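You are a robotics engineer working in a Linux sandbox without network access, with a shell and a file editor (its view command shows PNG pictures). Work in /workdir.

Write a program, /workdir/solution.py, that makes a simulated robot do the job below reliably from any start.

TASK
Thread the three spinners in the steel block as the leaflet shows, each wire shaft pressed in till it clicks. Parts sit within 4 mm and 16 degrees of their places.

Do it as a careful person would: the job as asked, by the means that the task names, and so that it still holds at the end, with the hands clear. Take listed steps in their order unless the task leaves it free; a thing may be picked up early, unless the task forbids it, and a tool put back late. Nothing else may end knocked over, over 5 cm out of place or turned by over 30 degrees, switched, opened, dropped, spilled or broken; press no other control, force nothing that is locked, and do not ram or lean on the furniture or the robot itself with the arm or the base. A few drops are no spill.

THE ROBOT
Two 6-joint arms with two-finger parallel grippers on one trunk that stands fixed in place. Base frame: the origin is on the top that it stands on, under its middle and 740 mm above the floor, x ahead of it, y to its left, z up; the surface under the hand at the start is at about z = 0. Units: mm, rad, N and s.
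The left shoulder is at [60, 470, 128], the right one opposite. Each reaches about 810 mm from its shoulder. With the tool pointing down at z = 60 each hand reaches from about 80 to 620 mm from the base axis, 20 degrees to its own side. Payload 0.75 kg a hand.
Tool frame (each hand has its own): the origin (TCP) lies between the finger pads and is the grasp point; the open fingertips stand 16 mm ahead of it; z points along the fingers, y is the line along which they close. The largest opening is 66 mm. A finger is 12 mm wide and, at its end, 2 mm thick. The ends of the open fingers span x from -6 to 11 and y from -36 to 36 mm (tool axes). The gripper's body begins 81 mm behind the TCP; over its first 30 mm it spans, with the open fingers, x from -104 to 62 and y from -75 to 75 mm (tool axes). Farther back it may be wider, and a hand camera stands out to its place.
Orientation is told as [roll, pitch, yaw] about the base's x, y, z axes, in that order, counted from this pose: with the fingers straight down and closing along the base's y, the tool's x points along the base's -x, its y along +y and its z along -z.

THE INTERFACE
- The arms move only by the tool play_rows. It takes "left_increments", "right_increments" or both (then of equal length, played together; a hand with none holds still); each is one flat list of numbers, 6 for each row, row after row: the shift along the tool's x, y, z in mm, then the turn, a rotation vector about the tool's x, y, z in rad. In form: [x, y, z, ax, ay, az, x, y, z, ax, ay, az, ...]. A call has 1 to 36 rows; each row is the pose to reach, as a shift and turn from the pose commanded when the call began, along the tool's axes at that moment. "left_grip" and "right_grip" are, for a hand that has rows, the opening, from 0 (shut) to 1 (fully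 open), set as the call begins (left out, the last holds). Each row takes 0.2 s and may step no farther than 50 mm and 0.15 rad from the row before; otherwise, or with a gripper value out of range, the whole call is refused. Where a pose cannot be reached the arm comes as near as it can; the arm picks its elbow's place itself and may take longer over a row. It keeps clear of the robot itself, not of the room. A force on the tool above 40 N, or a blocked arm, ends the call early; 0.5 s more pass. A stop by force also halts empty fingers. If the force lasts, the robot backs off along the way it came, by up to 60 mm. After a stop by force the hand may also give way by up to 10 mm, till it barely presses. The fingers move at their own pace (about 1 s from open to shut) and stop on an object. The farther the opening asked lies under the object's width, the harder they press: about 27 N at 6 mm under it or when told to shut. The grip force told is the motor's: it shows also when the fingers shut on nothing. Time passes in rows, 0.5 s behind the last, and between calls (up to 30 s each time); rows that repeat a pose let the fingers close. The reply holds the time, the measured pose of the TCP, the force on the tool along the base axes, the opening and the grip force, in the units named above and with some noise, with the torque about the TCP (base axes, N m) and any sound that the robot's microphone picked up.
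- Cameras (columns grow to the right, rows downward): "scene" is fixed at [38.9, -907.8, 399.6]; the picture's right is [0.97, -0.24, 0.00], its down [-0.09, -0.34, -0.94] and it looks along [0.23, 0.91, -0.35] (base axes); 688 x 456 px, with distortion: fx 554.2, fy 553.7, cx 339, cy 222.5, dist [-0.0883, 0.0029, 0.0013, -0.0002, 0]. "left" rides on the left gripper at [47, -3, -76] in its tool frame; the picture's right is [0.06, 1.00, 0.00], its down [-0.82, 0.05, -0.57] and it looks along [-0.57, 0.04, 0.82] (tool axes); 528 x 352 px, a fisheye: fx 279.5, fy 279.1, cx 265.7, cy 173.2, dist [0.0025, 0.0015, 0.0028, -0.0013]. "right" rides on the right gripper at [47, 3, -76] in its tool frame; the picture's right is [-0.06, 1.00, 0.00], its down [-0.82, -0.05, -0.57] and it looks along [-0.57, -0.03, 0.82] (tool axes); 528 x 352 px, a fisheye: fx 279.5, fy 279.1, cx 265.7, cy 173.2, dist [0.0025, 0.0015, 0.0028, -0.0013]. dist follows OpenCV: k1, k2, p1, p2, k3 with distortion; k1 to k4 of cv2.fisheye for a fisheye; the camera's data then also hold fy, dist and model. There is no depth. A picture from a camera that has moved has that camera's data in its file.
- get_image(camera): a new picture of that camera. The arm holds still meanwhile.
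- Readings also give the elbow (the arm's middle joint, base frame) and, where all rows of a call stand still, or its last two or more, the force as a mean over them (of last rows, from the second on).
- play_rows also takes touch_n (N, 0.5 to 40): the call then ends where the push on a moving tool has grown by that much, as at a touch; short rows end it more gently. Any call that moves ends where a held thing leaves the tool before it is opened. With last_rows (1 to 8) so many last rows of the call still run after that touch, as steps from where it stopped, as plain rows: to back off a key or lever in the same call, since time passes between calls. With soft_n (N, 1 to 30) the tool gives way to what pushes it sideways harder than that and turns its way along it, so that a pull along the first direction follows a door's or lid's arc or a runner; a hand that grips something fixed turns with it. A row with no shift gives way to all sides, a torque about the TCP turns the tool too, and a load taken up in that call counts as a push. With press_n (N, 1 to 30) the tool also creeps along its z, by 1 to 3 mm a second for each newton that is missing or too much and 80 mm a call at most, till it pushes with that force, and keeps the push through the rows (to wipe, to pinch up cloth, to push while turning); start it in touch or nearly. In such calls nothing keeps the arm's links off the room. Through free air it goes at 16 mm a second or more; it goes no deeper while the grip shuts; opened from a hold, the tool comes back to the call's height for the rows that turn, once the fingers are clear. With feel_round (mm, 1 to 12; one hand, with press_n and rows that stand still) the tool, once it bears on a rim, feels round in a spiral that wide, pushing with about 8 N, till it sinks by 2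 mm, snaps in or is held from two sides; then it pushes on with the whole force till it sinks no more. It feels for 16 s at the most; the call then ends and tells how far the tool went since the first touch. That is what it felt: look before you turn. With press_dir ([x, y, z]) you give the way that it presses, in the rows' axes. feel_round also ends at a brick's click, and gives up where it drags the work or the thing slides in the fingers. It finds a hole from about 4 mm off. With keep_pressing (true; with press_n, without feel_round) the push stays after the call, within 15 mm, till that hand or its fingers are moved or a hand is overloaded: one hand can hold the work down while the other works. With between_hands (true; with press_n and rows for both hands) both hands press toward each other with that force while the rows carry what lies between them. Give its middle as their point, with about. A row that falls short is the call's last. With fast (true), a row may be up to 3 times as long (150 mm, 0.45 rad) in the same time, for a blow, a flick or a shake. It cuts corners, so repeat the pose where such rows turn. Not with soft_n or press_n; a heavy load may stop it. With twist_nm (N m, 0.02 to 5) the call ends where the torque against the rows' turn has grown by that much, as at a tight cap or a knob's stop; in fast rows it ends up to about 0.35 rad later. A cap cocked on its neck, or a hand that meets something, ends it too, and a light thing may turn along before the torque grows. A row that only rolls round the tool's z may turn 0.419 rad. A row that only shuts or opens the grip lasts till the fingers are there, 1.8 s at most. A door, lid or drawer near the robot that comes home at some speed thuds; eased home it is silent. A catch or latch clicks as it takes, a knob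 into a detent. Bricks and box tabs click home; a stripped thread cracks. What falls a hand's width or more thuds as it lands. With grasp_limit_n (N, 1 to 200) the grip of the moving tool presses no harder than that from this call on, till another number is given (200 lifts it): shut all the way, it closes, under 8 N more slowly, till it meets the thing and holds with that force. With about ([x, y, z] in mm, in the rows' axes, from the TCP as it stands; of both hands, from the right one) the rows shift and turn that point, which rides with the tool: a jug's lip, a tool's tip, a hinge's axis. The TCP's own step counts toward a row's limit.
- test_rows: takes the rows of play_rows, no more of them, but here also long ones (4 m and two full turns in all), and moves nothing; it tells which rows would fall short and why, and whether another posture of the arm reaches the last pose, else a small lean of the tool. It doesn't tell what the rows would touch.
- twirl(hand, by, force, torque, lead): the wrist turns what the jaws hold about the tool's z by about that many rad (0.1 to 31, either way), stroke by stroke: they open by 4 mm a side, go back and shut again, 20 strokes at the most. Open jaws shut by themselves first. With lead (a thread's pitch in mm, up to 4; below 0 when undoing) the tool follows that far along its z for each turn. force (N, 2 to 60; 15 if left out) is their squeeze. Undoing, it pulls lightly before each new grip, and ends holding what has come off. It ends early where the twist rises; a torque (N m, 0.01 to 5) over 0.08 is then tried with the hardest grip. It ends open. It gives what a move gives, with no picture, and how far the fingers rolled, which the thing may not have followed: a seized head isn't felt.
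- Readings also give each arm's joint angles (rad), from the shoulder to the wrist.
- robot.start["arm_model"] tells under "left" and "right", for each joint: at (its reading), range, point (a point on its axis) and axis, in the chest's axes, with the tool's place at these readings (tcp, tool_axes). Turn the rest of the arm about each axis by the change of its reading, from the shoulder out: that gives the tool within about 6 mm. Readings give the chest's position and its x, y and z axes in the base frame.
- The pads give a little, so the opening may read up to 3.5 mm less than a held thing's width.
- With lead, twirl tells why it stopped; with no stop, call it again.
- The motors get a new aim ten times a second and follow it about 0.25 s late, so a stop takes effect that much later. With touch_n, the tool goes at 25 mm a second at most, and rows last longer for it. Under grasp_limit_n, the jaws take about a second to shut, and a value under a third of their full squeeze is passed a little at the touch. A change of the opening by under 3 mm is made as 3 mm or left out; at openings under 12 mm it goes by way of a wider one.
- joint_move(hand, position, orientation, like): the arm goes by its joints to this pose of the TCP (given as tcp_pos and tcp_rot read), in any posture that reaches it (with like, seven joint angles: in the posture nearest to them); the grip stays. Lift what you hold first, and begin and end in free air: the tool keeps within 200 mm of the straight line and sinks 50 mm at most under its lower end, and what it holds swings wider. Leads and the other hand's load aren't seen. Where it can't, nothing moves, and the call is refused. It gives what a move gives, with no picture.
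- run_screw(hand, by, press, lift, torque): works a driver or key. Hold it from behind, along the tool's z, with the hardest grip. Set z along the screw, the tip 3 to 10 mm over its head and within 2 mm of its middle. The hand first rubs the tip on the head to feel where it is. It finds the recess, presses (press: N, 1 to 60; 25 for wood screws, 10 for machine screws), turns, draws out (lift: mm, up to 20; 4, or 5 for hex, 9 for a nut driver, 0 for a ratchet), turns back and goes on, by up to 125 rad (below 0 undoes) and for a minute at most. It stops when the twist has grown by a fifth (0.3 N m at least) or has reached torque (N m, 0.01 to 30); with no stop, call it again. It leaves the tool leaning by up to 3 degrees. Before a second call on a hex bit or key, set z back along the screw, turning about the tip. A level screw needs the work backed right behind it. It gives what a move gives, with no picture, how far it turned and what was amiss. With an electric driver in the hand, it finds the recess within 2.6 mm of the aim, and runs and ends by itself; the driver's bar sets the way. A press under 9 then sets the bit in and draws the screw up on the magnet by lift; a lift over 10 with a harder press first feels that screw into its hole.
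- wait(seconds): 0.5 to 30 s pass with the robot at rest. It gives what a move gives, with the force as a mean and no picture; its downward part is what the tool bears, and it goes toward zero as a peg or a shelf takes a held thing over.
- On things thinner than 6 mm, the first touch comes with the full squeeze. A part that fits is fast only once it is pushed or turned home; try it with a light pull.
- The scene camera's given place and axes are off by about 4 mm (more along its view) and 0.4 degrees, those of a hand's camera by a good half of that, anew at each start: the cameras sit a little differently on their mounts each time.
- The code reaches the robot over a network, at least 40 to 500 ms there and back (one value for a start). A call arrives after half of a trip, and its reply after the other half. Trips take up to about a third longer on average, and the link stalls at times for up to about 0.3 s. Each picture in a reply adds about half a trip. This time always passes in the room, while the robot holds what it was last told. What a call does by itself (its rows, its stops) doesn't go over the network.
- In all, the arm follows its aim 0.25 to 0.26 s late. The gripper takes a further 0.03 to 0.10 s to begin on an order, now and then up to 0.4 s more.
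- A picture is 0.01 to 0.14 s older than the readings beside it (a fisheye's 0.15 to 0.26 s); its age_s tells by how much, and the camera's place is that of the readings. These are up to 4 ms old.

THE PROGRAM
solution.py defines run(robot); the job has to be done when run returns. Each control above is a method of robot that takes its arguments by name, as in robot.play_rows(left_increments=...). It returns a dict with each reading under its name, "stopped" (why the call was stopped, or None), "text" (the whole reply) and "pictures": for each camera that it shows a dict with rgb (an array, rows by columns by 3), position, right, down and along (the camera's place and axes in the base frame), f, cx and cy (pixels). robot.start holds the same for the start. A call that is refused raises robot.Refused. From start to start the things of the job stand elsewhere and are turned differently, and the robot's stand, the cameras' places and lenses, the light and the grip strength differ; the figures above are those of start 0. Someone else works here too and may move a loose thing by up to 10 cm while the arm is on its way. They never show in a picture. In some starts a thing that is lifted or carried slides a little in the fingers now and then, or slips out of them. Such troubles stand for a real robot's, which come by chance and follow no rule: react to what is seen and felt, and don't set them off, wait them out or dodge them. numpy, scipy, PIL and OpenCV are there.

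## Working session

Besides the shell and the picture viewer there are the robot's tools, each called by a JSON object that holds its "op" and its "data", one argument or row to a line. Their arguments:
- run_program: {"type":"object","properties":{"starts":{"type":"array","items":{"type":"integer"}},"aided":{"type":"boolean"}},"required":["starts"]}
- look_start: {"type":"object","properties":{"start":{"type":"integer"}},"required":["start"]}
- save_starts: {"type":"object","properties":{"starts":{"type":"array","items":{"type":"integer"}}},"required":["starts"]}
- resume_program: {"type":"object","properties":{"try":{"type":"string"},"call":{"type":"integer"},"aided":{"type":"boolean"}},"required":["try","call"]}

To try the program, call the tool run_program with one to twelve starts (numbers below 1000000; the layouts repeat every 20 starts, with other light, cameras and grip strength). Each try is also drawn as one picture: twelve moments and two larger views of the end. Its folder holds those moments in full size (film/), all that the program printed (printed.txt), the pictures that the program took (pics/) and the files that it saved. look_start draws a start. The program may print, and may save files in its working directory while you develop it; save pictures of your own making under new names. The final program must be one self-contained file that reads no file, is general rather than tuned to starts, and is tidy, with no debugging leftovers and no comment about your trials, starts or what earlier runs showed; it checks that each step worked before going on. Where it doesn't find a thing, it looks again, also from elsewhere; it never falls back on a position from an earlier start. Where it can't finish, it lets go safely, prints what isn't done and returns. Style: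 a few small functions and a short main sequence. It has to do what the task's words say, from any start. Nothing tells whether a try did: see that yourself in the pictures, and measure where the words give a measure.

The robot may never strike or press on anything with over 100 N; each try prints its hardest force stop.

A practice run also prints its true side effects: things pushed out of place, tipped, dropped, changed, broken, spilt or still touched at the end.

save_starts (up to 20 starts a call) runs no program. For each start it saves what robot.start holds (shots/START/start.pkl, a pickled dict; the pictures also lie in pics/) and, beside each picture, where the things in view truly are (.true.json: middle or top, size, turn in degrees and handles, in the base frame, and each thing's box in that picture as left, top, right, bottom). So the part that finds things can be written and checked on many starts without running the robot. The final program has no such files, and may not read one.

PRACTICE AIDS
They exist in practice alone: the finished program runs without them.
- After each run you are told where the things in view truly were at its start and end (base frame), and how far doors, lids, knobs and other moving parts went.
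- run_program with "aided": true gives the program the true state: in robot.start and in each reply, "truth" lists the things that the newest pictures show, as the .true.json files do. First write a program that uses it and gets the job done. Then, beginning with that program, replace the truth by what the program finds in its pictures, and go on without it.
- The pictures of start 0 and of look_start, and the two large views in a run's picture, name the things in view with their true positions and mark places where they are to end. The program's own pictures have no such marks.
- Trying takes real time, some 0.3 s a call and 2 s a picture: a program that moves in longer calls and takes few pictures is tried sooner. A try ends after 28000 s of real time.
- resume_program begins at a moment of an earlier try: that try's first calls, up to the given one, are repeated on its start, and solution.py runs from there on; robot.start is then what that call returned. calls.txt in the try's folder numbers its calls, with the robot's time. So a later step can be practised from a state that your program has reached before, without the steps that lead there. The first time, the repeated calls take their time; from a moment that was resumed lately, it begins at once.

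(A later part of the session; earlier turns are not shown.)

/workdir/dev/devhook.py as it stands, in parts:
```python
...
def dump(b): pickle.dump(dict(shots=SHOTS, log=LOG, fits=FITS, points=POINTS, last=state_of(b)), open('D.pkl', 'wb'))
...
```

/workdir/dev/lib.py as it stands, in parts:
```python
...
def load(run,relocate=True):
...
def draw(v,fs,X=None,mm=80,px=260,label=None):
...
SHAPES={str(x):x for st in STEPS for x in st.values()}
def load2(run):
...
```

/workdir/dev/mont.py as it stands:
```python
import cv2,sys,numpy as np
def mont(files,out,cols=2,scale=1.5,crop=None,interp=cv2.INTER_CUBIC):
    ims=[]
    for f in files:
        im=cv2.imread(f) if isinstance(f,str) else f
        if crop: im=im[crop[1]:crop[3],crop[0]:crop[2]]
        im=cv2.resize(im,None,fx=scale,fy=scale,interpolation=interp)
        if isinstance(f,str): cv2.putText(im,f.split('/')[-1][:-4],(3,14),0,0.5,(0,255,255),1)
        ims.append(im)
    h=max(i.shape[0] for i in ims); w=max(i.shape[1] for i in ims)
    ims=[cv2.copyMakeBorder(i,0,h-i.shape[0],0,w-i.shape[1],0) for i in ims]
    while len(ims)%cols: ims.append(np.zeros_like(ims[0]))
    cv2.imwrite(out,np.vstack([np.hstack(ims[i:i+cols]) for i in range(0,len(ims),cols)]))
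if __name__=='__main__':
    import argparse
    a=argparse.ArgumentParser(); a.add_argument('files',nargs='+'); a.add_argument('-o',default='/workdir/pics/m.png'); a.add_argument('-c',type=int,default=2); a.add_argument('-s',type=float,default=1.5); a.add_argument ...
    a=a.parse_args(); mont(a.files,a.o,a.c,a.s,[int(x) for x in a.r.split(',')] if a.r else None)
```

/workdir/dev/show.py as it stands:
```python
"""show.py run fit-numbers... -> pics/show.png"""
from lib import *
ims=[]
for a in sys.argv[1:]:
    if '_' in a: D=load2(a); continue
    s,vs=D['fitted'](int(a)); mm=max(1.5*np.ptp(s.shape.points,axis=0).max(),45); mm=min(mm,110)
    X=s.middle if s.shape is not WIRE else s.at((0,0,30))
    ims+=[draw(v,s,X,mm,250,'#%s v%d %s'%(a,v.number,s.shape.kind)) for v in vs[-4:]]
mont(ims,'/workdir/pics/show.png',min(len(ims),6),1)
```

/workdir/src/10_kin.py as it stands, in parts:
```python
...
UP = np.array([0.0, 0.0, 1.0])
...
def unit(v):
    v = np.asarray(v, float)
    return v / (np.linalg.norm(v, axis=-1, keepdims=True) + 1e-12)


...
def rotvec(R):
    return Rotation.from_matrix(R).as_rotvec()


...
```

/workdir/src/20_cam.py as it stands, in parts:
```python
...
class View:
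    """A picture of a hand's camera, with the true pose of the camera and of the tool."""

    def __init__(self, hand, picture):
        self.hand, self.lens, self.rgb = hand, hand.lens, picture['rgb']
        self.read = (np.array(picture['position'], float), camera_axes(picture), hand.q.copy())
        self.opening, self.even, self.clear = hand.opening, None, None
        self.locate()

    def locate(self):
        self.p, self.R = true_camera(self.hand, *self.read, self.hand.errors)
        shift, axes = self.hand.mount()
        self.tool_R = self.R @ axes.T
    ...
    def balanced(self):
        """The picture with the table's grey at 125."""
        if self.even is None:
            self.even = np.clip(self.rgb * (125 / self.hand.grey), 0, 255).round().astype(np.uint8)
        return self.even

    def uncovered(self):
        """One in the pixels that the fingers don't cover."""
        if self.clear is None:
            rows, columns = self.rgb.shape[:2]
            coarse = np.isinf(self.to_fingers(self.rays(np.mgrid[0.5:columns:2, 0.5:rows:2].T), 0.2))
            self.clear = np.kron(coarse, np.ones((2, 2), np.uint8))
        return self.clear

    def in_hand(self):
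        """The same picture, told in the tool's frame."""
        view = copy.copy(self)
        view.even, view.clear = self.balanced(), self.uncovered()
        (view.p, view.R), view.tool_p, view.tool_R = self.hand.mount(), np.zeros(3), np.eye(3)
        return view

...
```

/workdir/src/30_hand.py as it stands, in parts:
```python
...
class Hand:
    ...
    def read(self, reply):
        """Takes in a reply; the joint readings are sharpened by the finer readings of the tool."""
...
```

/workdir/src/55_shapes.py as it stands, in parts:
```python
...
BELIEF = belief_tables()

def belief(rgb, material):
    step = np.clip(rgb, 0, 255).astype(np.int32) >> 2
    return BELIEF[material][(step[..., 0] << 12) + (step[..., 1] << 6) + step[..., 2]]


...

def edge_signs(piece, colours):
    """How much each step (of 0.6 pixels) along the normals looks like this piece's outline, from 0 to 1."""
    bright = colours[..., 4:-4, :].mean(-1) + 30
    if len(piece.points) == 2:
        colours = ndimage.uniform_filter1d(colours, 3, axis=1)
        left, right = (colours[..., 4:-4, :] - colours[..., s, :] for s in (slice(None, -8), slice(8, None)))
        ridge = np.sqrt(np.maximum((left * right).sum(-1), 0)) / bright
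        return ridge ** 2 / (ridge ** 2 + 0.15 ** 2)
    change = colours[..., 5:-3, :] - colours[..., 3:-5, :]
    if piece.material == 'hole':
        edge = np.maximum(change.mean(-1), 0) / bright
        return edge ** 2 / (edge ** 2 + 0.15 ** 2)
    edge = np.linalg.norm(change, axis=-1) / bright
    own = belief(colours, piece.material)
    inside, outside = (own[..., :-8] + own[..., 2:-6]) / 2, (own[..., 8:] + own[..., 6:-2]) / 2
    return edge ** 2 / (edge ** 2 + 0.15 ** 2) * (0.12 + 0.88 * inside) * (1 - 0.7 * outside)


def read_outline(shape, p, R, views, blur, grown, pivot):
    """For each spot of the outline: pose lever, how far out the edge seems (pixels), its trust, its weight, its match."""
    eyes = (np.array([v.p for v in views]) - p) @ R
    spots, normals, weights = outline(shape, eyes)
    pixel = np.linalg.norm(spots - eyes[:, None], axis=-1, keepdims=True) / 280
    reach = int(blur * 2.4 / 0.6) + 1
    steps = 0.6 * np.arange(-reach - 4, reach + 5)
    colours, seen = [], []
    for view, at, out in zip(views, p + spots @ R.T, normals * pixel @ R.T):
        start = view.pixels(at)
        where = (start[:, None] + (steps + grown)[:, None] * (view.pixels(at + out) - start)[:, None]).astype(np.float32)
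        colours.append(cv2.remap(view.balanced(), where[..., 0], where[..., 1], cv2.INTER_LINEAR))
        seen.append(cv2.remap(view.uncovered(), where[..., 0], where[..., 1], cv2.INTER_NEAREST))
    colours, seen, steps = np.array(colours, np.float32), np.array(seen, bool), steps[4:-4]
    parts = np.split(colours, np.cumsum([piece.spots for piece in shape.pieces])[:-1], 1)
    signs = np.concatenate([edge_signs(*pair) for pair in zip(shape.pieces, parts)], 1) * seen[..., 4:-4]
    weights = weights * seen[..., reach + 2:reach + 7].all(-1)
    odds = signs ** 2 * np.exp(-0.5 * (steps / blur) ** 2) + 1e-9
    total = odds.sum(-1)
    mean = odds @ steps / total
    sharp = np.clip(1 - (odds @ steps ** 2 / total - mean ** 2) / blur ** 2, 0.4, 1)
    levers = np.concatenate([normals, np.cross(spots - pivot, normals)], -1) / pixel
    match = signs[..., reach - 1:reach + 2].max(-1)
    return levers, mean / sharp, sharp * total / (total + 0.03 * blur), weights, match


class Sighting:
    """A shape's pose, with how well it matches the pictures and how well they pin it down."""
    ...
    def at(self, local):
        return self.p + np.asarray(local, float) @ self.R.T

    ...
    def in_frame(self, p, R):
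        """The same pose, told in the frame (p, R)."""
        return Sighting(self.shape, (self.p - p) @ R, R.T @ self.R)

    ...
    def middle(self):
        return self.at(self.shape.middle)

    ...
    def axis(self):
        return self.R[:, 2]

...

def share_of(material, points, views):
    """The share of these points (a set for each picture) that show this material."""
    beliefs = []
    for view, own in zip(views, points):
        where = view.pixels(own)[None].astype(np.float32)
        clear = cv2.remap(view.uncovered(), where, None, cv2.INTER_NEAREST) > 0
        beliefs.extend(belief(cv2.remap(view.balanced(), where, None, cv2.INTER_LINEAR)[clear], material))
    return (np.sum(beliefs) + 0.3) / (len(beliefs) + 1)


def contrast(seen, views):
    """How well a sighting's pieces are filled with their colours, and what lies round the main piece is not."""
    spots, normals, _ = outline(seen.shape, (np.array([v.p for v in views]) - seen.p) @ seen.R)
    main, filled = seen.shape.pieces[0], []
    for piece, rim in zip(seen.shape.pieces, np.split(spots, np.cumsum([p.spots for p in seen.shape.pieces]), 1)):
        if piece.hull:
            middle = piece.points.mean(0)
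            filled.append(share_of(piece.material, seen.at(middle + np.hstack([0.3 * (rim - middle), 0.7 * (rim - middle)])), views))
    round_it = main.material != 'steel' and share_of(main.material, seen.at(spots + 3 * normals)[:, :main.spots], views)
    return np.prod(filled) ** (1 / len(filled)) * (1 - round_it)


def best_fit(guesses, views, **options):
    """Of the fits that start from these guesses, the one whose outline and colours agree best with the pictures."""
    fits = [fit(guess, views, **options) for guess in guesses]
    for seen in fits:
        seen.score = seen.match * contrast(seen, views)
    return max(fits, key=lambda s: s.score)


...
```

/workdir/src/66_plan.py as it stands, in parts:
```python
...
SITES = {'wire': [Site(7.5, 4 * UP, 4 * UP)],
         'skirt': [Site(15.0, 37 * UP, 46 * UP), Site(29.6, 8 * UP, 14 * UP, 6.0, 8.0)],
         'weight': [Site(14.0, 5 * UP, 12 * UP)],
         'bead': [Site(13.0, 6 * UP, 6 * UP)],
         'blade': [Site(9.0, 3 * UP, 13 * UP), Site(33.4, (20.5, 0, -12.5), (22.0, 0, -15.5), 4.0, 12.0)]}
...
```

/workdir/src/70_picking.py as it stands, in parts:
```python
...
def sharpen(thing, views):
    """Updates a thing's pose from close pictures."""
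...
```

View /workdir/pics/leaflet.png

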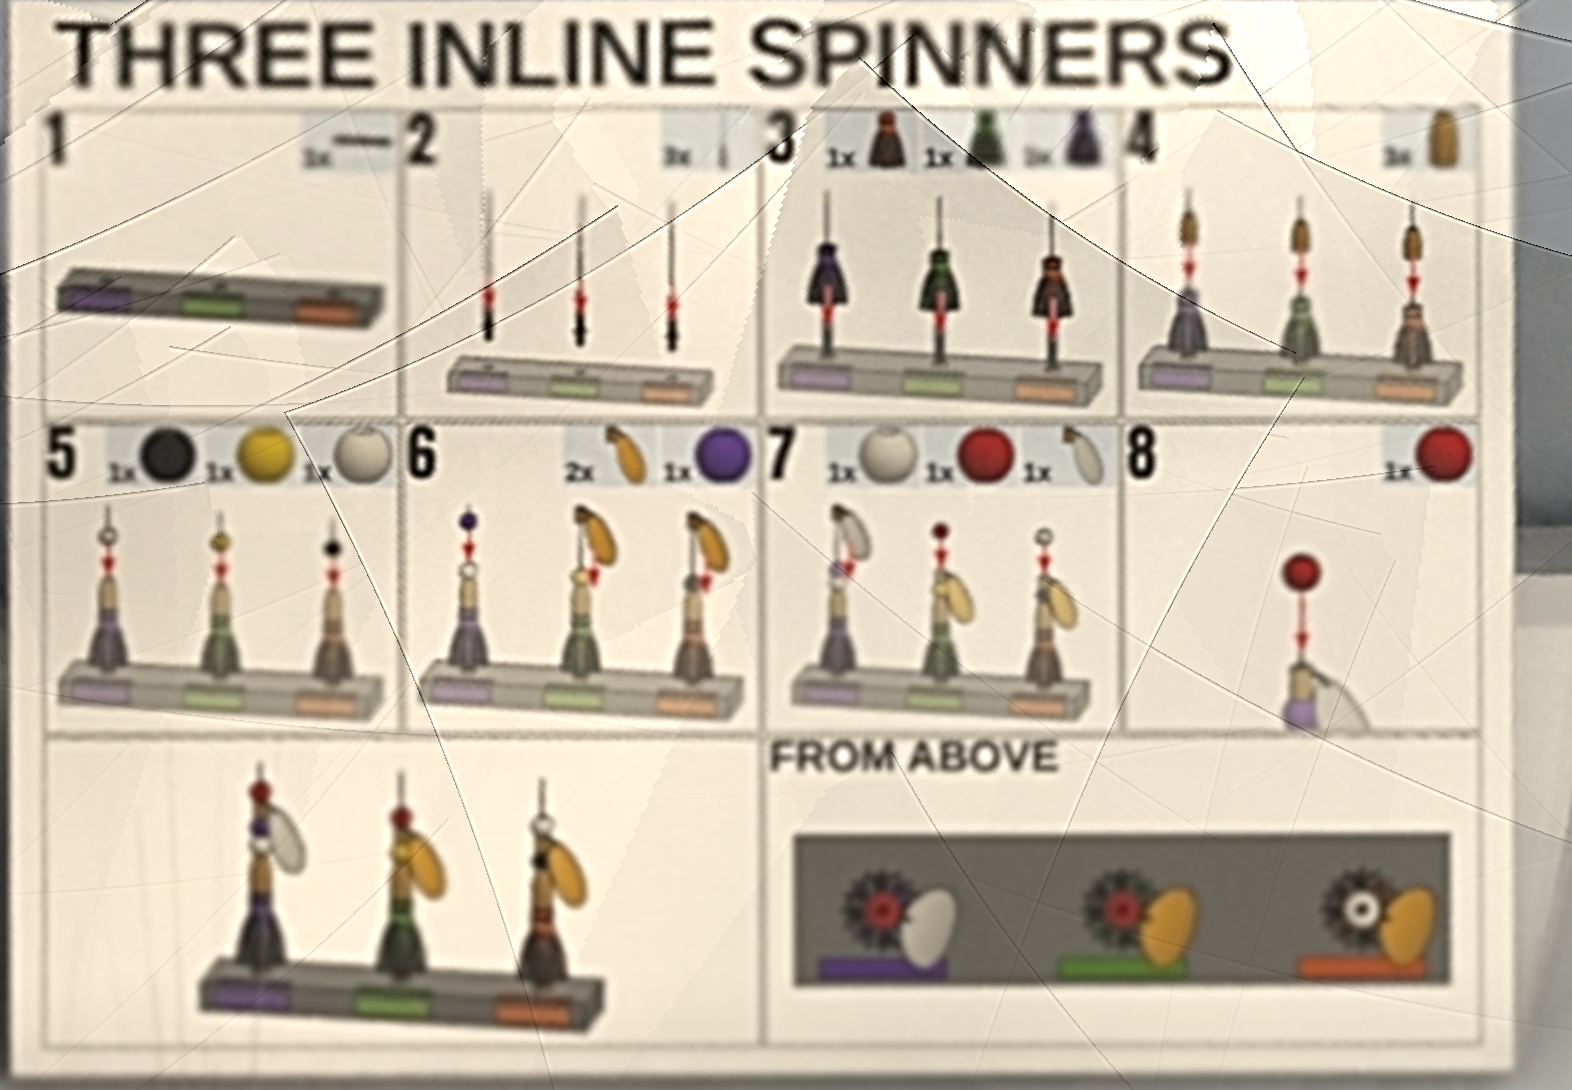

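```bash
cd /workdir && export OPENBLAS_NUM_THREADS=1 && python3 dev/summ.py 031_start9 031_start1 | cut -c1-220; cat runs/031_start9/printed.txt | tail -20
```

```text
## 031_start9
  111 purple steel wire      S.33#0(l45) h.36 h.38 T.63 x"" T.65 x" in O.33[0.0 ]#9
  232 green steel wire       S.31#10(l45) h.35 h.32 T.64 x" in O.32[-0.2 ]#16
  315 orange steel wire      S.29#17(l45) h.34 h.36 T.72 x" in O.30[-0.9 ]#23
  392 purple purple skirt    S.52#24(l50) h.37 h.52 T.84 x" in O.49[-3.2 ]#30
  460 green green skirt      S.49#31(l40) h.29 h.43 T.88 x" in O.57[-2.9 ]#37
  531 orange orange skirt    S.55#38(l100) h.54 h.28 T.91 x" in O.46[-3.2 ]#44
  610 purple brass weight    S.43#45(l80) h.51 h.41 T.83 x" in O.67[-0.3 ]#51
  685 green brass weight     S.51#52(l40) h.44 h.58 T.91 x" in O.67[-0.6 ]#58
  760 orange brass weight    S.53#59(l30) h.51 h.55 T.71 x" in O.61[-0.3 ]#65
  836 purple white bead      S.36#66(r20) h.02 h.11 T.64 x"" T.78 x" in O.06[1.8 ]#75 O.07[31.1 ]#76 !!the white bead has not
       O.04[1.0 ]#77 O.07[31.1 ]#78 S.35#79(r20) h.05 h.01 T.65 x" in O.34[1.0 ]#85
 1156 green yellow bead      S.50#86(r20) h.06 h.15 T.39 x" in O.39[-0.0 ]#92
 1220 orange black bead      S.53#93(r20) h.45 h.50 T.27 x" in O.46[0.3 ]#99
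 1284 purple purple bead     S.71#100(r20) h.66 h.69 T.50 x" in O.72[-0.9 ]#106
 1350 green gold blade       S.48#107(r40) h.38 h.54 T.57 x" in O.49[-2.3 41]#113
 1415 align green {}         turn-42 S.33#114(r-0) O.43[-0.0 6]#116 turn-6 S.33#117(r0) !!the fingers missed the gold
       O.56[2.1 3]#118
 1632 orange gold blade      S.36#119(r40) h.53 h.45 T.61 x"" T.49 x" in <heard: thud> O.11[9.5 -178]#128 O.08[20.8 -127]#129 !!the gold blade has not
       O.01[2.8 -16]#130 O.04[23.0 -165]#131 S.55#132(l-40) h.32 h.30 T.85 x" in O.44[-0.4 2]#138
 1942 align orange {}       
 1942 purple silver blade    S.22#139(r50) h.18 h.05 T.80 x"" T.73 x" in O.17[-3.0 50]#148
 2030 align purple {}        turn-50 S.06#149 !!the silver blade is not
       O.15[0.3 51]#150 turn-52 S.05#151 !!the silver blade is not
       O.17[0.1 49]#152 turn-49 S.04#153 !!the silver blade is not
       O.15[0.1 49]#154 turn-49 S.05#155 !!the silver blade is not
       O.16[-0.5 49]#156 turn-49 S.06#157 !!the silver blade is not
      
## 031_start1
  118 orange steel wire      S.25#0(l45) h.31 h.30 T.60 x"" T.57 x"" T.55 x" in O.31[0.2 ]#12
  277 green steel wire       S.33#13(l45) h.35 h.33 T.67 x" in O.29[0.9 ]#19
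  347 purple steel wire      S.31#20(l45) h.35 h.33 T.70 x" in O.22[1.3 ]#26
  426 orange orange skirt    S.32#27(l70) h.34 h.44 T.89 x"" T.92 x" in O.53[-4.5 ]#36
  531 green green skirt      S.39#37(l60) h.30 h.40 T.82 x" in O.58[-3.1 ]#43
  623 purple purple skirt    S.53#44(l40) h.45 h.50 T.50 x"" T.44 x" in O.56[-3.5 ]#53
  740 orange brass weight    S.51#54(l40) h.55 h.58 T.92 x" in O.62[-0.7 ]#60
  827 green brass weight     S.66#61(l50) h.58 h.78 T.81 x" in O.71[-0.3 ]#67
  918 purple brass weight    S.56#68(l40) h.54 h.61 T.38 x"" T.58 x" in O.63[-0.1 ]#77
 1012 orange black bead      S.49#78(r20) h.49 h.52 T.70 x"" T.75 x"" T.84 x" in O.44[-0.6 ]#90
 1139 green yellow bead      S.41#91(r20) h.07 h.26 T.45 x"" T.49 x"" T.40 x" x" in O.51[-2.3 ]#104
 1284 purple white bead      S.27#105(r20) h.03 h.01 T.41 x"" T.27 x"" T.37 x" x"" T.34 x" x"" T.34 x" x" !!the white bead does not
       !!no place to lay the
       !!no place to lay the
       !!no place to lay the
       !!no place to lay the
      
Trouble: the white bead has not come to its seat
Trouble: the fingers missed the gold blade
Trouble: the gold blade has not come to its seat
Trouble: the silver blade is not where it was
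Trouble: the silver blade is not where it was
Trouble: the silver blade is not where it was
Trouble: the silver blade is not where it was
Trouble: the silver blade is not where it was
Not finished: given up after 5 attempts.
Missing at the purple label: red bead
Missing at the green label: red bead
Missing at the orange label: white bead
```

```bash
cd /workdir/dev && export OPENBLAS_NUM_THREADS=1 && cat > t44.py <<'E'
from lib import *
ims=[]
for run in ('031_start9','031_start1','031_start3','031_start0'):
    D=load2(run); F=D['fits']
    for k,f in enumerate(F):
        if f['shape'].startswith('bead') and 'in hand' in f['word'] and f['shape'].split()[1] in('white','yellow'):
            a,_=D['fitted'](k); s,vs=D['fitted'](k+1); s2,vs2=D['fitted'](k+2)
            a.p[1]-=a.middle[1]
            ims+=[draw(v,a,a.middle,30,200,'%s #%d'%(run[-1],k)) for v in vs+vs2[:2]]
mont(ims[:30],'/workdir/pics/m.png',9,1)
E
python3 t44.py
```

```text
(no output)
```

View /workdir/pics/m.png

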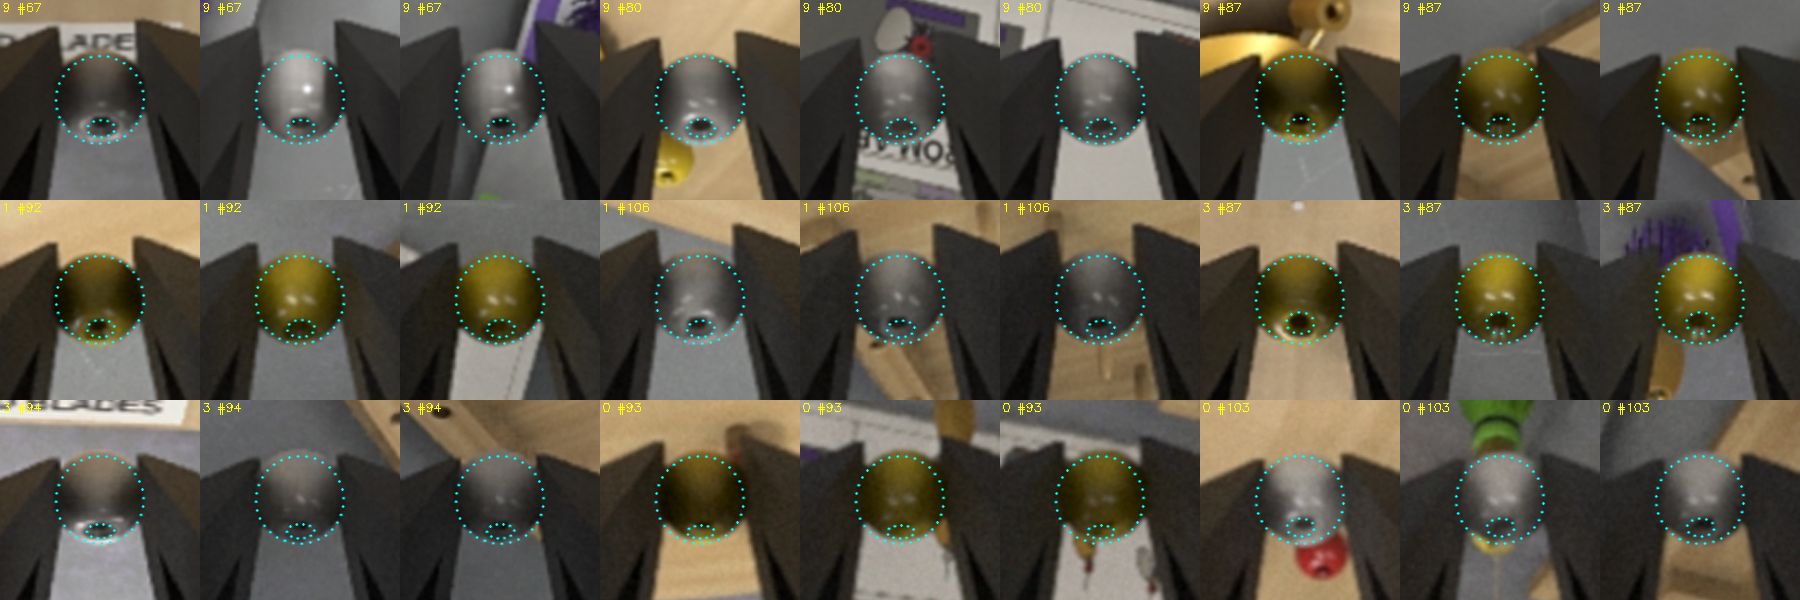

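```bash
cd /workdir && python3 - <<'E'
import re
p='src/55_shapes.py'; s=open(p).read()
s=s.replace('''def belief(rgb, material):
    step = np.clip(rgb, 0, 255).astype(np.int32) >> 2
    return BELIEF[material][(step[..., 0] << 12) + (step[..., 1] << 6) + step[..., 2]]
''','''def belief(rgb, material, shade=1.0):
    """How sure each colour is to be of a material that may be so many times darker than in the open."""
    steps = [np.clip(rgb * gain, 0, 255).astype(np.int32) >> 2 for gain in {1.0, shade ** 0.5, shade}]
    return np.max([BELIEF[material][(s[..., 0] << 12) + (s[..., 1] << 6) + s[..., 2]] for s in steps], 0)
''')
s=s.replace("def edge_signs(piece, colours):","def edge_signs(piece, colours, shade):")
s=s.replace("own = belief(colours, piece.material)","own = belief(colours, piece.material, shade)")
s=s.replace("signs = np.concatenate([edge_signs(*pair) for pair in zip(shape.pieces, parts)], 1) * seen[..., 4:-4]","signs = np.concatenate([edge_signs(*pair, views[0].shade) for pair in zip(shape.pieces, parts)], 1) * seen[..., 4:-4]")
s=s.replace('''def share_of(material, points, views):''','''def share_of(material, points, views, shade=1.0):''')
s=s.replace("cv2.INTER_LINEAR)[clear], material))","cv2.INTER_LINEAR)[clear], material, shade))")
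s=s.replace('''            filled.append(share_of(piece.material, seen.at(middle + np.hstack([0.3 * (rim - middle), 0.7 * (rim - middle)])), views))
''','''            inner = seen.at(middle + np.hstack([0.3 * (rim - middle), 0.7 * (rim - middle)]))
            filled.append(share_of(piece.material, inner, views, views[0].shade))
''')
open(p,'w').write(s)
p='src/20_cam.py'; s=open(p).read()
s=s.replace('''with the true pose of the camera and of the tool."""
''','''with the true pose of the camera and of the tool."""

    shade = 1.0
''')
s=s.replace('''        """The same picture, told in the tool's frame."""
        view = copy.copy(self)
        view.even, view.clear = self.balanced(), self.uncovered()
''','''        """The same picture, told in the tool's frame, for a thing in the shade of the fingers."""
        view = copy.copy(self)
        view.even, view.clear, view.shade = self.balanced(), self.uncovered(), 2.6
''')
open(p,'w').write(s)
E
cd dev; export OPENBLAS_NUM_THREADS=1; cat > t45.py <<'E'
"""in-hand fits from re-made anchors"""
from lib import *
import lib
note=lambda *a,**k:None; lib.note=note
def rolled(t):
    if t.shape.kind!='blade' and t.axis[2]<0.99:
        level=unit(np.cross(UP,t.axis)); t.R=np.c_[np.cross(level,t.axis),level,t.axis]
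    return t
OUT=[]
for run in ('031_start9','031_start1','031_start3','031_start0'):
    D=load2(run); F=D['fits']
    for k,f in enumerate(F):
        if 'in hand' in f['word'] and k+1<len(F) and 'held' in F[k+1]['word']:
            a,_=D['fitted'](k); old,vs=D['fitted'](k-1); rolled(old)
            R=old.R@a.R.T; p=old.p-R@a.p
            new=Sighting(old.shape,old.p,old.R)
            try: sharpen(new,vs)
            except Stopped: pass
            a=rolled(new).in_frame(p,R); site=SITES[a.shape.kind][0]; a.p[1]-=a.at(site.middle)[1]
            L=[]
            for j in range(k+1,len(F)):
                if 'sharpen' in F[j]['word']: break
                if 'held' in F[j]['word']:
                    ns=[v[0] for v in F[j]['views']]; L.append((j,ns))
            OUT.append((run,k,str(a.shape),a.p,a.R,new.axis[2],L))
pickle.dump(OUT,open('anchors.pkl','wb')); print(len(OUT))
E
python3 t45.py
cat > t46.py <<'E'
from lib import *
A=pickle.load(open('anchors.pkl','rb')); DD={}; rows={}
for run,k,name,p,R,upz,L in A:
    D=DD.get(run) or DD.setdefault(run,load2(run)); a=Sighting(SHAPES[name],p,R); site=SITES[a.shape.kind][0]
    j,ns=L[min(1,len(L)-1)]; vs=[D['view'](n) for n in ns]; up=unit(vs[0].tool_R[2]*[1,0,1]); vs=[v.in_hand() for v in vs]
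    axes=np.c_[np.cross([0,1,0],up),[0,1,0],up]; pads=a.at(site.middle); o=dict(axes=axes,pivot=site.middle)
    s=best_fit([a],vs,shift=(0.6,0.4,1.0),swivel=(0.03,0.003,0.1),blurs=(4,3,2,1.5,1,1),**o)
    f=best_fit([s],vs,shift=(3,1,3),swivel=(0.03,0.003,0.1),blurs=(1.5,1,1,1,1,1),**o)
    g=best_fit([s],vs,shift=(3,1,3),swivel=(0.03,0.3,0.1),blurs=(1.5,1,1,1,1,1),**o)
    rows.setdefault(a.shape.kind,[]).append('%s#%-3d %-6s up%5.2f lean%4.0f s%.2f %s | s%.2f %s | s%.2f %s %.0f'%(run[-1],j,a.shape.colour,upz,np.degrees(np.arctan2(-a.axis[0],-a.axis[2])),s.score,np.round((s.at(site.middle)-pads)@axes,1),f.score,np.round((f.at(site.middle)-pads)@axes,1),g.score,np.round((g.at(site.middle)-pads)@axes,1)[::2],np.degrees(rotvec(g.R@a.R.T))[1]))
for k,r in rows.items(): print(k); print('\n'.join(r))
E
python3 t46.py
```

```text
63
wire
9#3   steel  up 1.00 lean  45 s0.44 [ 1.2  0.5  0.1] | s0.41 [ 1.9  0.5 -0.1] | s0.42 [ 2.1 -0.1] -1
9#13  steel  up 1.00 lean  45 s0.37 [ 0.4  0.5  0.9] | s0.36 [ 0.6  0.6  0.9] | s0.37 [ 0.4  1. ] 2
9#20  steel  up 1.00 lean  45 s0.40 [ 0.9  0.5  0.9] | s0.37 [ 1.6  0.6  0.8] | s0.39 [ 1.   0.9] 3
1#3   steel  up 1.00 lean  45 s0.33 [ 0.3  0.6  0.4] | s0.32 [ 0.6  0.7  0.3] | s0.31 [ 0.7  0.3] -2
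1#16  steel  up 1.00 lean  45 s0.39 [-0.2  0.5  0.1] | s0.40 [-0.5  0.5  0.2] | s0.40 [-0.5  0.2] 1
1#23  steel  up 1.00 lean  45 s0.36 [ 0.3  0.6  0.2] | s0.35 [ 0.5  0.6  0.1] | s0.36 [ 0.5  0.1] 1
3#3   steel  up 1.00 lean  45 s0.40 [ 0.8  0.3  0.5] | s0.38 [ 1.4  0.3  0.3] | s0.38 [ 1.4  0.3] -0
3#10  steel  up 1.00 lean  45 s0.48 [ 0.8  0.3  0.4] | s0.46 [ 1.3  0.3  0.2] | s0.45 [ 1.3  0.2] 2
3#17  steel  up 1.00 lean  45 s0.44 [ 0.2  0.3  0.2] | s0.44 [ 0.2  0.3  0.2] | s0.44 [ 0.2  0.2] 0
0#3   steel  up 1.00 lean  45 s0.41 [ 0.2 -0.1  0.6] | s0.41 [ 0.2 -0.1  0.6] | s0.40 [ 0.3  0.6] -0
0#13  steel  up 1.00 lean  45 s0.34 [ 0.3 -0.   0.3] | s0.33 [ 0.5 -0.   0.3] | s0.32 [ 0.6  0.2] -3
0#23  steel  up 1.00 lean  45 s0.40 [ 1.4 -0.  -0. ] | s0.38 [ 2.3 -0.  -0.3] | s0.36 [ 2.4 -0.3] -4
skirt
9#27  purple up 1.00 lean  49 s0.58 [-0.2  0.2  0.3] | s0.60 [-1.5  0.2  0.5] | s0.61 [-0.2  0.7] 4
9#34  green  up 1.00 lean  40 s0.50 [-0.1  0.3  0.4] | s0.49 [-1.1  0.4  0.7] | s0.51 [-0.7  0.7] 1
9#41  orange up-0.24 lean  97 s0.33 [-0.1  0.3  0.1] | s0.34 [-0.2  0.5 -0. ] | s0.36 [-0.4 -0.2] -1
1#30  orange up 1.00 lean  70 s0.54 [ 0.1  0.2 -0.1] | s0.54 [ 0.3  0.3 -0.1] | s0.52 [ 0.5 -0.3] 5
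1#40  green  up 1.00 lean  59 s0.50 [-0.2 -0.1 -1.8] | s0.49 [-0.5 -0.2 -1.8] | s0.49 [ 0.7 -2. ] 3
1#47  purple up 0.99 lean  39 s0.54 [ 0.   0.3  0.5] | s0.55 [-0.2  0.4  0.5] | s0.55 [-0.5  0.3] -1
3#24  orange up 1.00 lean  39 s0.45 [ 0.2 -0.  -0.1] | s0.42 [ 0.4 -0.  -0.2] | s0.43 [ 1.  -0.3] 2
3#30  green  up-0.21 lean-109 s0.42 [-1.6 -0.8  0.4] | s0.43 [-1.7 -0.9  0.9] | s0.44 [-1.6  1. ] -4
3#34  green  up-0.19 lean  81 s0.61 [-0.1  0.  -0.5] | s0.60 [-0.7  0.2 -0.8] | s0.62 [-0.2 -0.8] 5
3#41  purple up 1.00 lean  40 s0.47 [-0.3  0.1  0.3] | s0.46 [-0.5  0.1  0.4] | s0.43 [ 0. -0.] 3
0#30  orange up 1.00 lean  38 s0.24 [-0.1 -0.1 -0.1] | s0.27 [-1.8 -0.4  0.7] | s0.30 [-4.9  1.5] -7
0#43  green  up 1.00 lean  39 s0.57 [ 0.1 -0.  -0.4] | s0.57 [ 0.4 -0.  -0.5] | s0.55 [ 0.9 -0.8] 1
0#50  purple up 0.31 lean  88 s0.55 [-1.  -0.  -0.1] | s0.55 [-1.7 -0.  -0.4] | s0.54 [-2.  -0.6] 1
0#57  purple up-0.22 lean  78 s0.52 [-0.2  0.  -0.9] | s0.53 [-0.7  0.1 -1.1] | s0.55 [-0.8 -1.2] 1
weight
9#48  brass  up-0.03 lean  80 s0.43 [ 0.5  0.6 -0.3] | s0.42 [ 1.9  0.6  0.2] | s0.40 [ 0.   0.2] 8
9#55  brass  up 1.00 lean  40 s0.75 [ 0.9  0.4 -0.4] | s0.76 [ 3.1  0.6 -1.2] | s0.72 [ 2.8 -1.1] 8
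9#62  brass  up 1.00 lean  30 s0.54 [-0.4  0.6  0.3] | s0.54 [-0.8  0.6  0.5] | s0.57 [ 0.6 -0.5] 4
1#57  brass  up 1.00 lean  40 s0.69 [ 0.8  0.3 -1.3] | s0.69 [ 3.   0.4 -2.2] | s0.73 [ 2.6 -2.1] 9
1#64  brass  up 1.00 lean  50 s0.84 [ 0.1  0.4  0.2] | s0.84 [ 0.2  0.5  0.1] | s0.84 [ 0.4  0.1] -1
1#71  brass  up 1.00 lean  40 s0.71 [ 0.4  0.5 -0.6] | s0.72 [ 1.8  0.6 -1.2] | s0.73 [ 1.6 -1.1] -2
3#51  brass  up-0.00 lean  80 s0.34 [ 0.8  0.4  1.2] | s0.29 [ 5.4  0.7  3.2] | s0.38 [ 8.4  4.7] -3
3#65  brass  up 1.00 lean  30 s0.64 [-0.6  0.1  0.1] | s0.69 [-1.1  0.1  0.4] | s0.65 [ 0.9 -1. ] 6
3#72  brass  up 1.00 lean  20 s0.66 [-0.4  0.2  0.5] | s0.67 [-0.9  0.2  0.9] | s0.68 [ 1.1 -1.1] 4
0#64  brass  up 1.00 lean  40 s0.71 [ 0.7 -0.1 -0.2] | s0.74 [ 2.5 -0.1 -1. ] | s0.75 [ 2.2 -0.9] 11
0#71  brass  up 1.00 lean  20 s0.55 [-0.1  0.   0.1] | s0.56 [-0.2  0.   0.2] | s0.56 [ 0.8 -0.8] 2
0#78  brass  up 0.08 lean  90 s0.39 [ 0.4 -0.8  0.5] | s0.39 [ 1.5 -0.9  0.9] | s0.40 [ 1.3  0.8] 1
bead
9#69  white  up 1.00 lean  20 s0.23 [-0.6  0.   1.1] | s0.23 [-0.4  0.2  4.3] | s0.23 [-0.5  3.6] 4
9#82  white  up 1.00 lean  20 s0.09 [-0.6  0.2  0.6] | s0.10 [-3.   0.3  2.8] | s0.09 [-2.2  2. ] 4
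9#89  yellow up 1.00 lean  20 s0.46 [-0.5  0.1 -0.7] | s0.47 [-1.3  0.2  0.1] | s0.50 [-1.6  0.4] -3
9#96  black  up 1.00 lean  20 s0.57 [-0.3  0.2  0.6] | s0.59 [-1.7  0.3  1.8] | s0.59 [-0.9  1.1] 5
9#103 purple up 1.00 lean  20 s0.74 [-0.4  0.1  0.1] | s0.74 [-1.6  0.2  1.2] | s0.76 [-0.5  0.2] 8
1#81  black  up 1.00 lean  20 s0.56 [-0.2 -0.2 -0.3] | s0.59 [-0.7 -0.2  0.1] | s0.59 [-0.1 -0.5] 6
1#94  yellow up 1.00 lean  20 s0.58 [-0.2 -0.3  0. ] | s0.58 [-0.8 -0.3  0.6] | s0.61 [ 0.1 -0.3] 5
1#108 white  up 1.00 lean  20 s0.25 [-0.5 -0.3 -0.3] | s0.24 [-1.7 -0.4  0.6] | s0.26 [-2.  1.] -2
3#79  black  up 1.00 lean  10 s0.50 [-0.2 -0.   0. ] | s0.50 [-0.8 -0.   0.8] | s0.51 [-0.5  0.4] 2
3#89  yellow up 1.00 lean  10 s0.51 [-0.3 -0.1  0.2] | s0.52 [-1.2 -0.1  1.3] | s0.51 [-1.2  1.4] -0
3#96  white  up 1.00 lean  30 s0.15 [-0.7 -0.3 -0.3] | s0.16 [-3.4 -0.4  1.5] | s0.16 [-3.5  1.7] -1
0#85  black  up 1.00 lean  60 s0.71 [ 0.2  0.5 -0.5] | s0.68 [ 2.1  0.5 -0.7] | s0.69 [ 2.  -0.6] -4
0#95  yellow up 1.00 lean  30 s0.53 [-0.1  0.5 -0.6] | s0.53 [-0.1  0.5 -0.7] | s0.53 [ 0.  -0.7] 1
0#105 white  up 1.00 lean  20 s0.31 [-0.6  0.4 -0.1] | s0.31 [-2.7  0.5  1.9] | s0.31 [-2.1  1.3] 4
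blade
9#110 gold   up 0.44 lean  44 s0.55 [-0.4 -0.1  0.2] | s0.54 [-0.6 -0.2  0.3] | s0.56 [-1.8  0.9] -3
9#122 gold   up 0.68 lean  44 s0.50 [-0.6  0.2  0. ] | s0.50 [-1.   0.2  0.2] | s0.50 [-1.   0.2] -1
9#135 gold   up 0.64 lean -44 s0.37 [ 0.2  0.5 -0.2] | s0.39 [ 0.2  0.6  0.3] | s0.38 [ 0.6  1.6] 1
9#142 silver up 0.66 lean  53 s0.07 [ 0.2 -0.1 -1.2] | s0.08 [ 1.6 -0.7 -1.6] | s0.09 [ 2.4 -1.8] 6
3#103 gold   up 0.65 lean   4 s0.00 [ 0.5  0.9  1.2] | s0.00 [-0.7  1.5  2. ] | s0.00 [ 1.3  0.4] -4
3#116 gold   up-0.47 lean  96 s0.76 [-1.2 -0.5 -0.8] | s0.81 [-1.6 -1.4 -1. ] | s0.79 [ 1.7  1.5] 6
0#119 gold   up 0.67 lean  43 s0.50 [-0.9  0.5  1.1] | s0.51 [-1.8  0.8  1.7] | s0.51 [-1.7  1.6] 0
0#135 gold   up 0.68 lean  54 s0.51 [ 0.4  0.7 -0.1] | s0.51 [ 1.6  1.4 -0.6] | s0.53 [ 1.3 -0.7] 5
0#158 gold   up 0.65 lean -55 s0.36 [ 0.2  0.4 -0.4] | s0.37 [ 0.2  0.4 -0.3] | s0.37 [ 0.4  0.2] 0
0#166 gold   up 0.66 lean -55 s0.37 [ 0.4  0.6 -0.6] | s0.37 [ 0.3  0.6 -0.8] | s0.37 [ 0.5 -0.5] 0
0#173 gold   up 0.66 lean -54 s0.34 [ 0.1  0.8  0.3] | s0.34 [ 0.3  1.   0.9] | s0.34 [ 0.2  0.6] -0
```

```bash
cd /workdir/dev && export OPENBLAS_NUM_THREADS=1 && awk '/===== .* brass weight/{n++} n==1' ../runs/031_start3/log.txt | cut -c1-190 | grep -v -e descent -e loose | head -50; python3 show.py 031_start3 48 50 51 031_start9 45 47 48 031_start0 75 77 78
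```

```text
  680 ===== orange brass weight cpu 49 calls 332
  680  plan left brass weight at [444.6 245.5   6.9] tilt 88 cost 1.1 w14 op27 lean 80 slant 8 pad [ 2.5 12.5]
  689   sharpen brass weight score 0.54 match 0.58 moved [0.2 0.2 1.4] turned 4.8 tilt 90.3 low 1.9 #48
  689   replanned left brass weight at [444.8 245.5   8.9] tilt 90 cost 1.1 w14 op27 lean 80 slant 10 pad [ 0.0 10.5]
  700   shut 12.7 off [-0.4 -0.4 -2.0] [ 0.3 -0.3 -0.0]
  700   in hand y 0.5 #49
  703   held score 0.50 match 0.55 moved [ 0.0 -0.0  1.8] turned [ 0.0 -0.0  0.2] y -0.04 lean 80 op 12.7 #50
  713   held score 0.32 match 0.37 moved [0.0 0.3 0.0] turned [-1.4  0.0 -3.5] y 0.24 lean 80 op 12.7 #51
  713   target match 0.85 moved [ 0.2 -0.5 -0.0] spread [0.1 0.2 0.0] #52
  720   hover [0.1 0.4 3.4]
  722    depth 1.5 [0.1 0.4 0.8]
  724    depth 4.5 [-0.2  0.1  3.6]
  727   held score 0.29 match 0.34 moved [ 0.0 -0.0  0.0] turned [ 0.3  0.0 -2.0] y 0.23 lean 80 op 12.7 #53
  733   held score 0.33 match 0.39 moved [0.0 0.2 0.2] turned [ 0.3  0.1 -2.2] y 0.39 lean 81 op 12.7 #54
  733   target match 0.90 moved [-0.0 -0.1 -0.0] spread [0.1 0.3 0.0] #55
  744   hover [-0.4 -0.5  2.9]
  746    depth 1.5 [-0.5 -0.6  0.8]
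  748    depth 4.5 [-0.7 -0.3  3.7]
  750   held score 0.28 match 0.34 moved [ 0.0 -0.2 -0.1] turned [-0.2  0.0 -0.3] y 0.18 lean 81 op 12.7 #56
  756   held score 0.35 match 0.42 moved [0.0 0.3 0.2] turned [0.9 0.0 3.6] y 0.51 lean 81 op 12.7 #57
  756   target match 0.90 moved [-0.3  0.6  0.0] spread [0.1 0.2 0.0] #58
  763   hover [0.5 0.0 1.3]
  765    depth 1.5 [ 0.5 -0.3  1.2]
  767    depth 4.5 [ 0.6 -0.5  4.2]
  769   held score 0.33 match 0.40 moved [ 0.0  0.1 -0.2] turned [0.2 0.0 1.0] y 0.63 lean 81 op 12.7 #59
  786   hover [0.9 0.5 2.2]
  788    depth 1.5 [ 0.1  0.1 -0.9]
  790    depth 4.5 [-0.1  0.5  0.0]
  792    depth 8 [ 0.3  0.3 -0.4]
  792   held score 0.30 match 0.37 moved [ 0.0 -0.2  0.1] turned [-0.8  0.0 -2.0] y 0.41 lean 81 op 12.7 #60
  792    apart [-0.2  0.2  0.0]
  798   seated [-0.1  0.1  0.3] 12.7
  813   on station score 0.63 match 0.69 off [ 0.1 -0.1 -0.5] tilt 1.7 heading 8.1 #61
```

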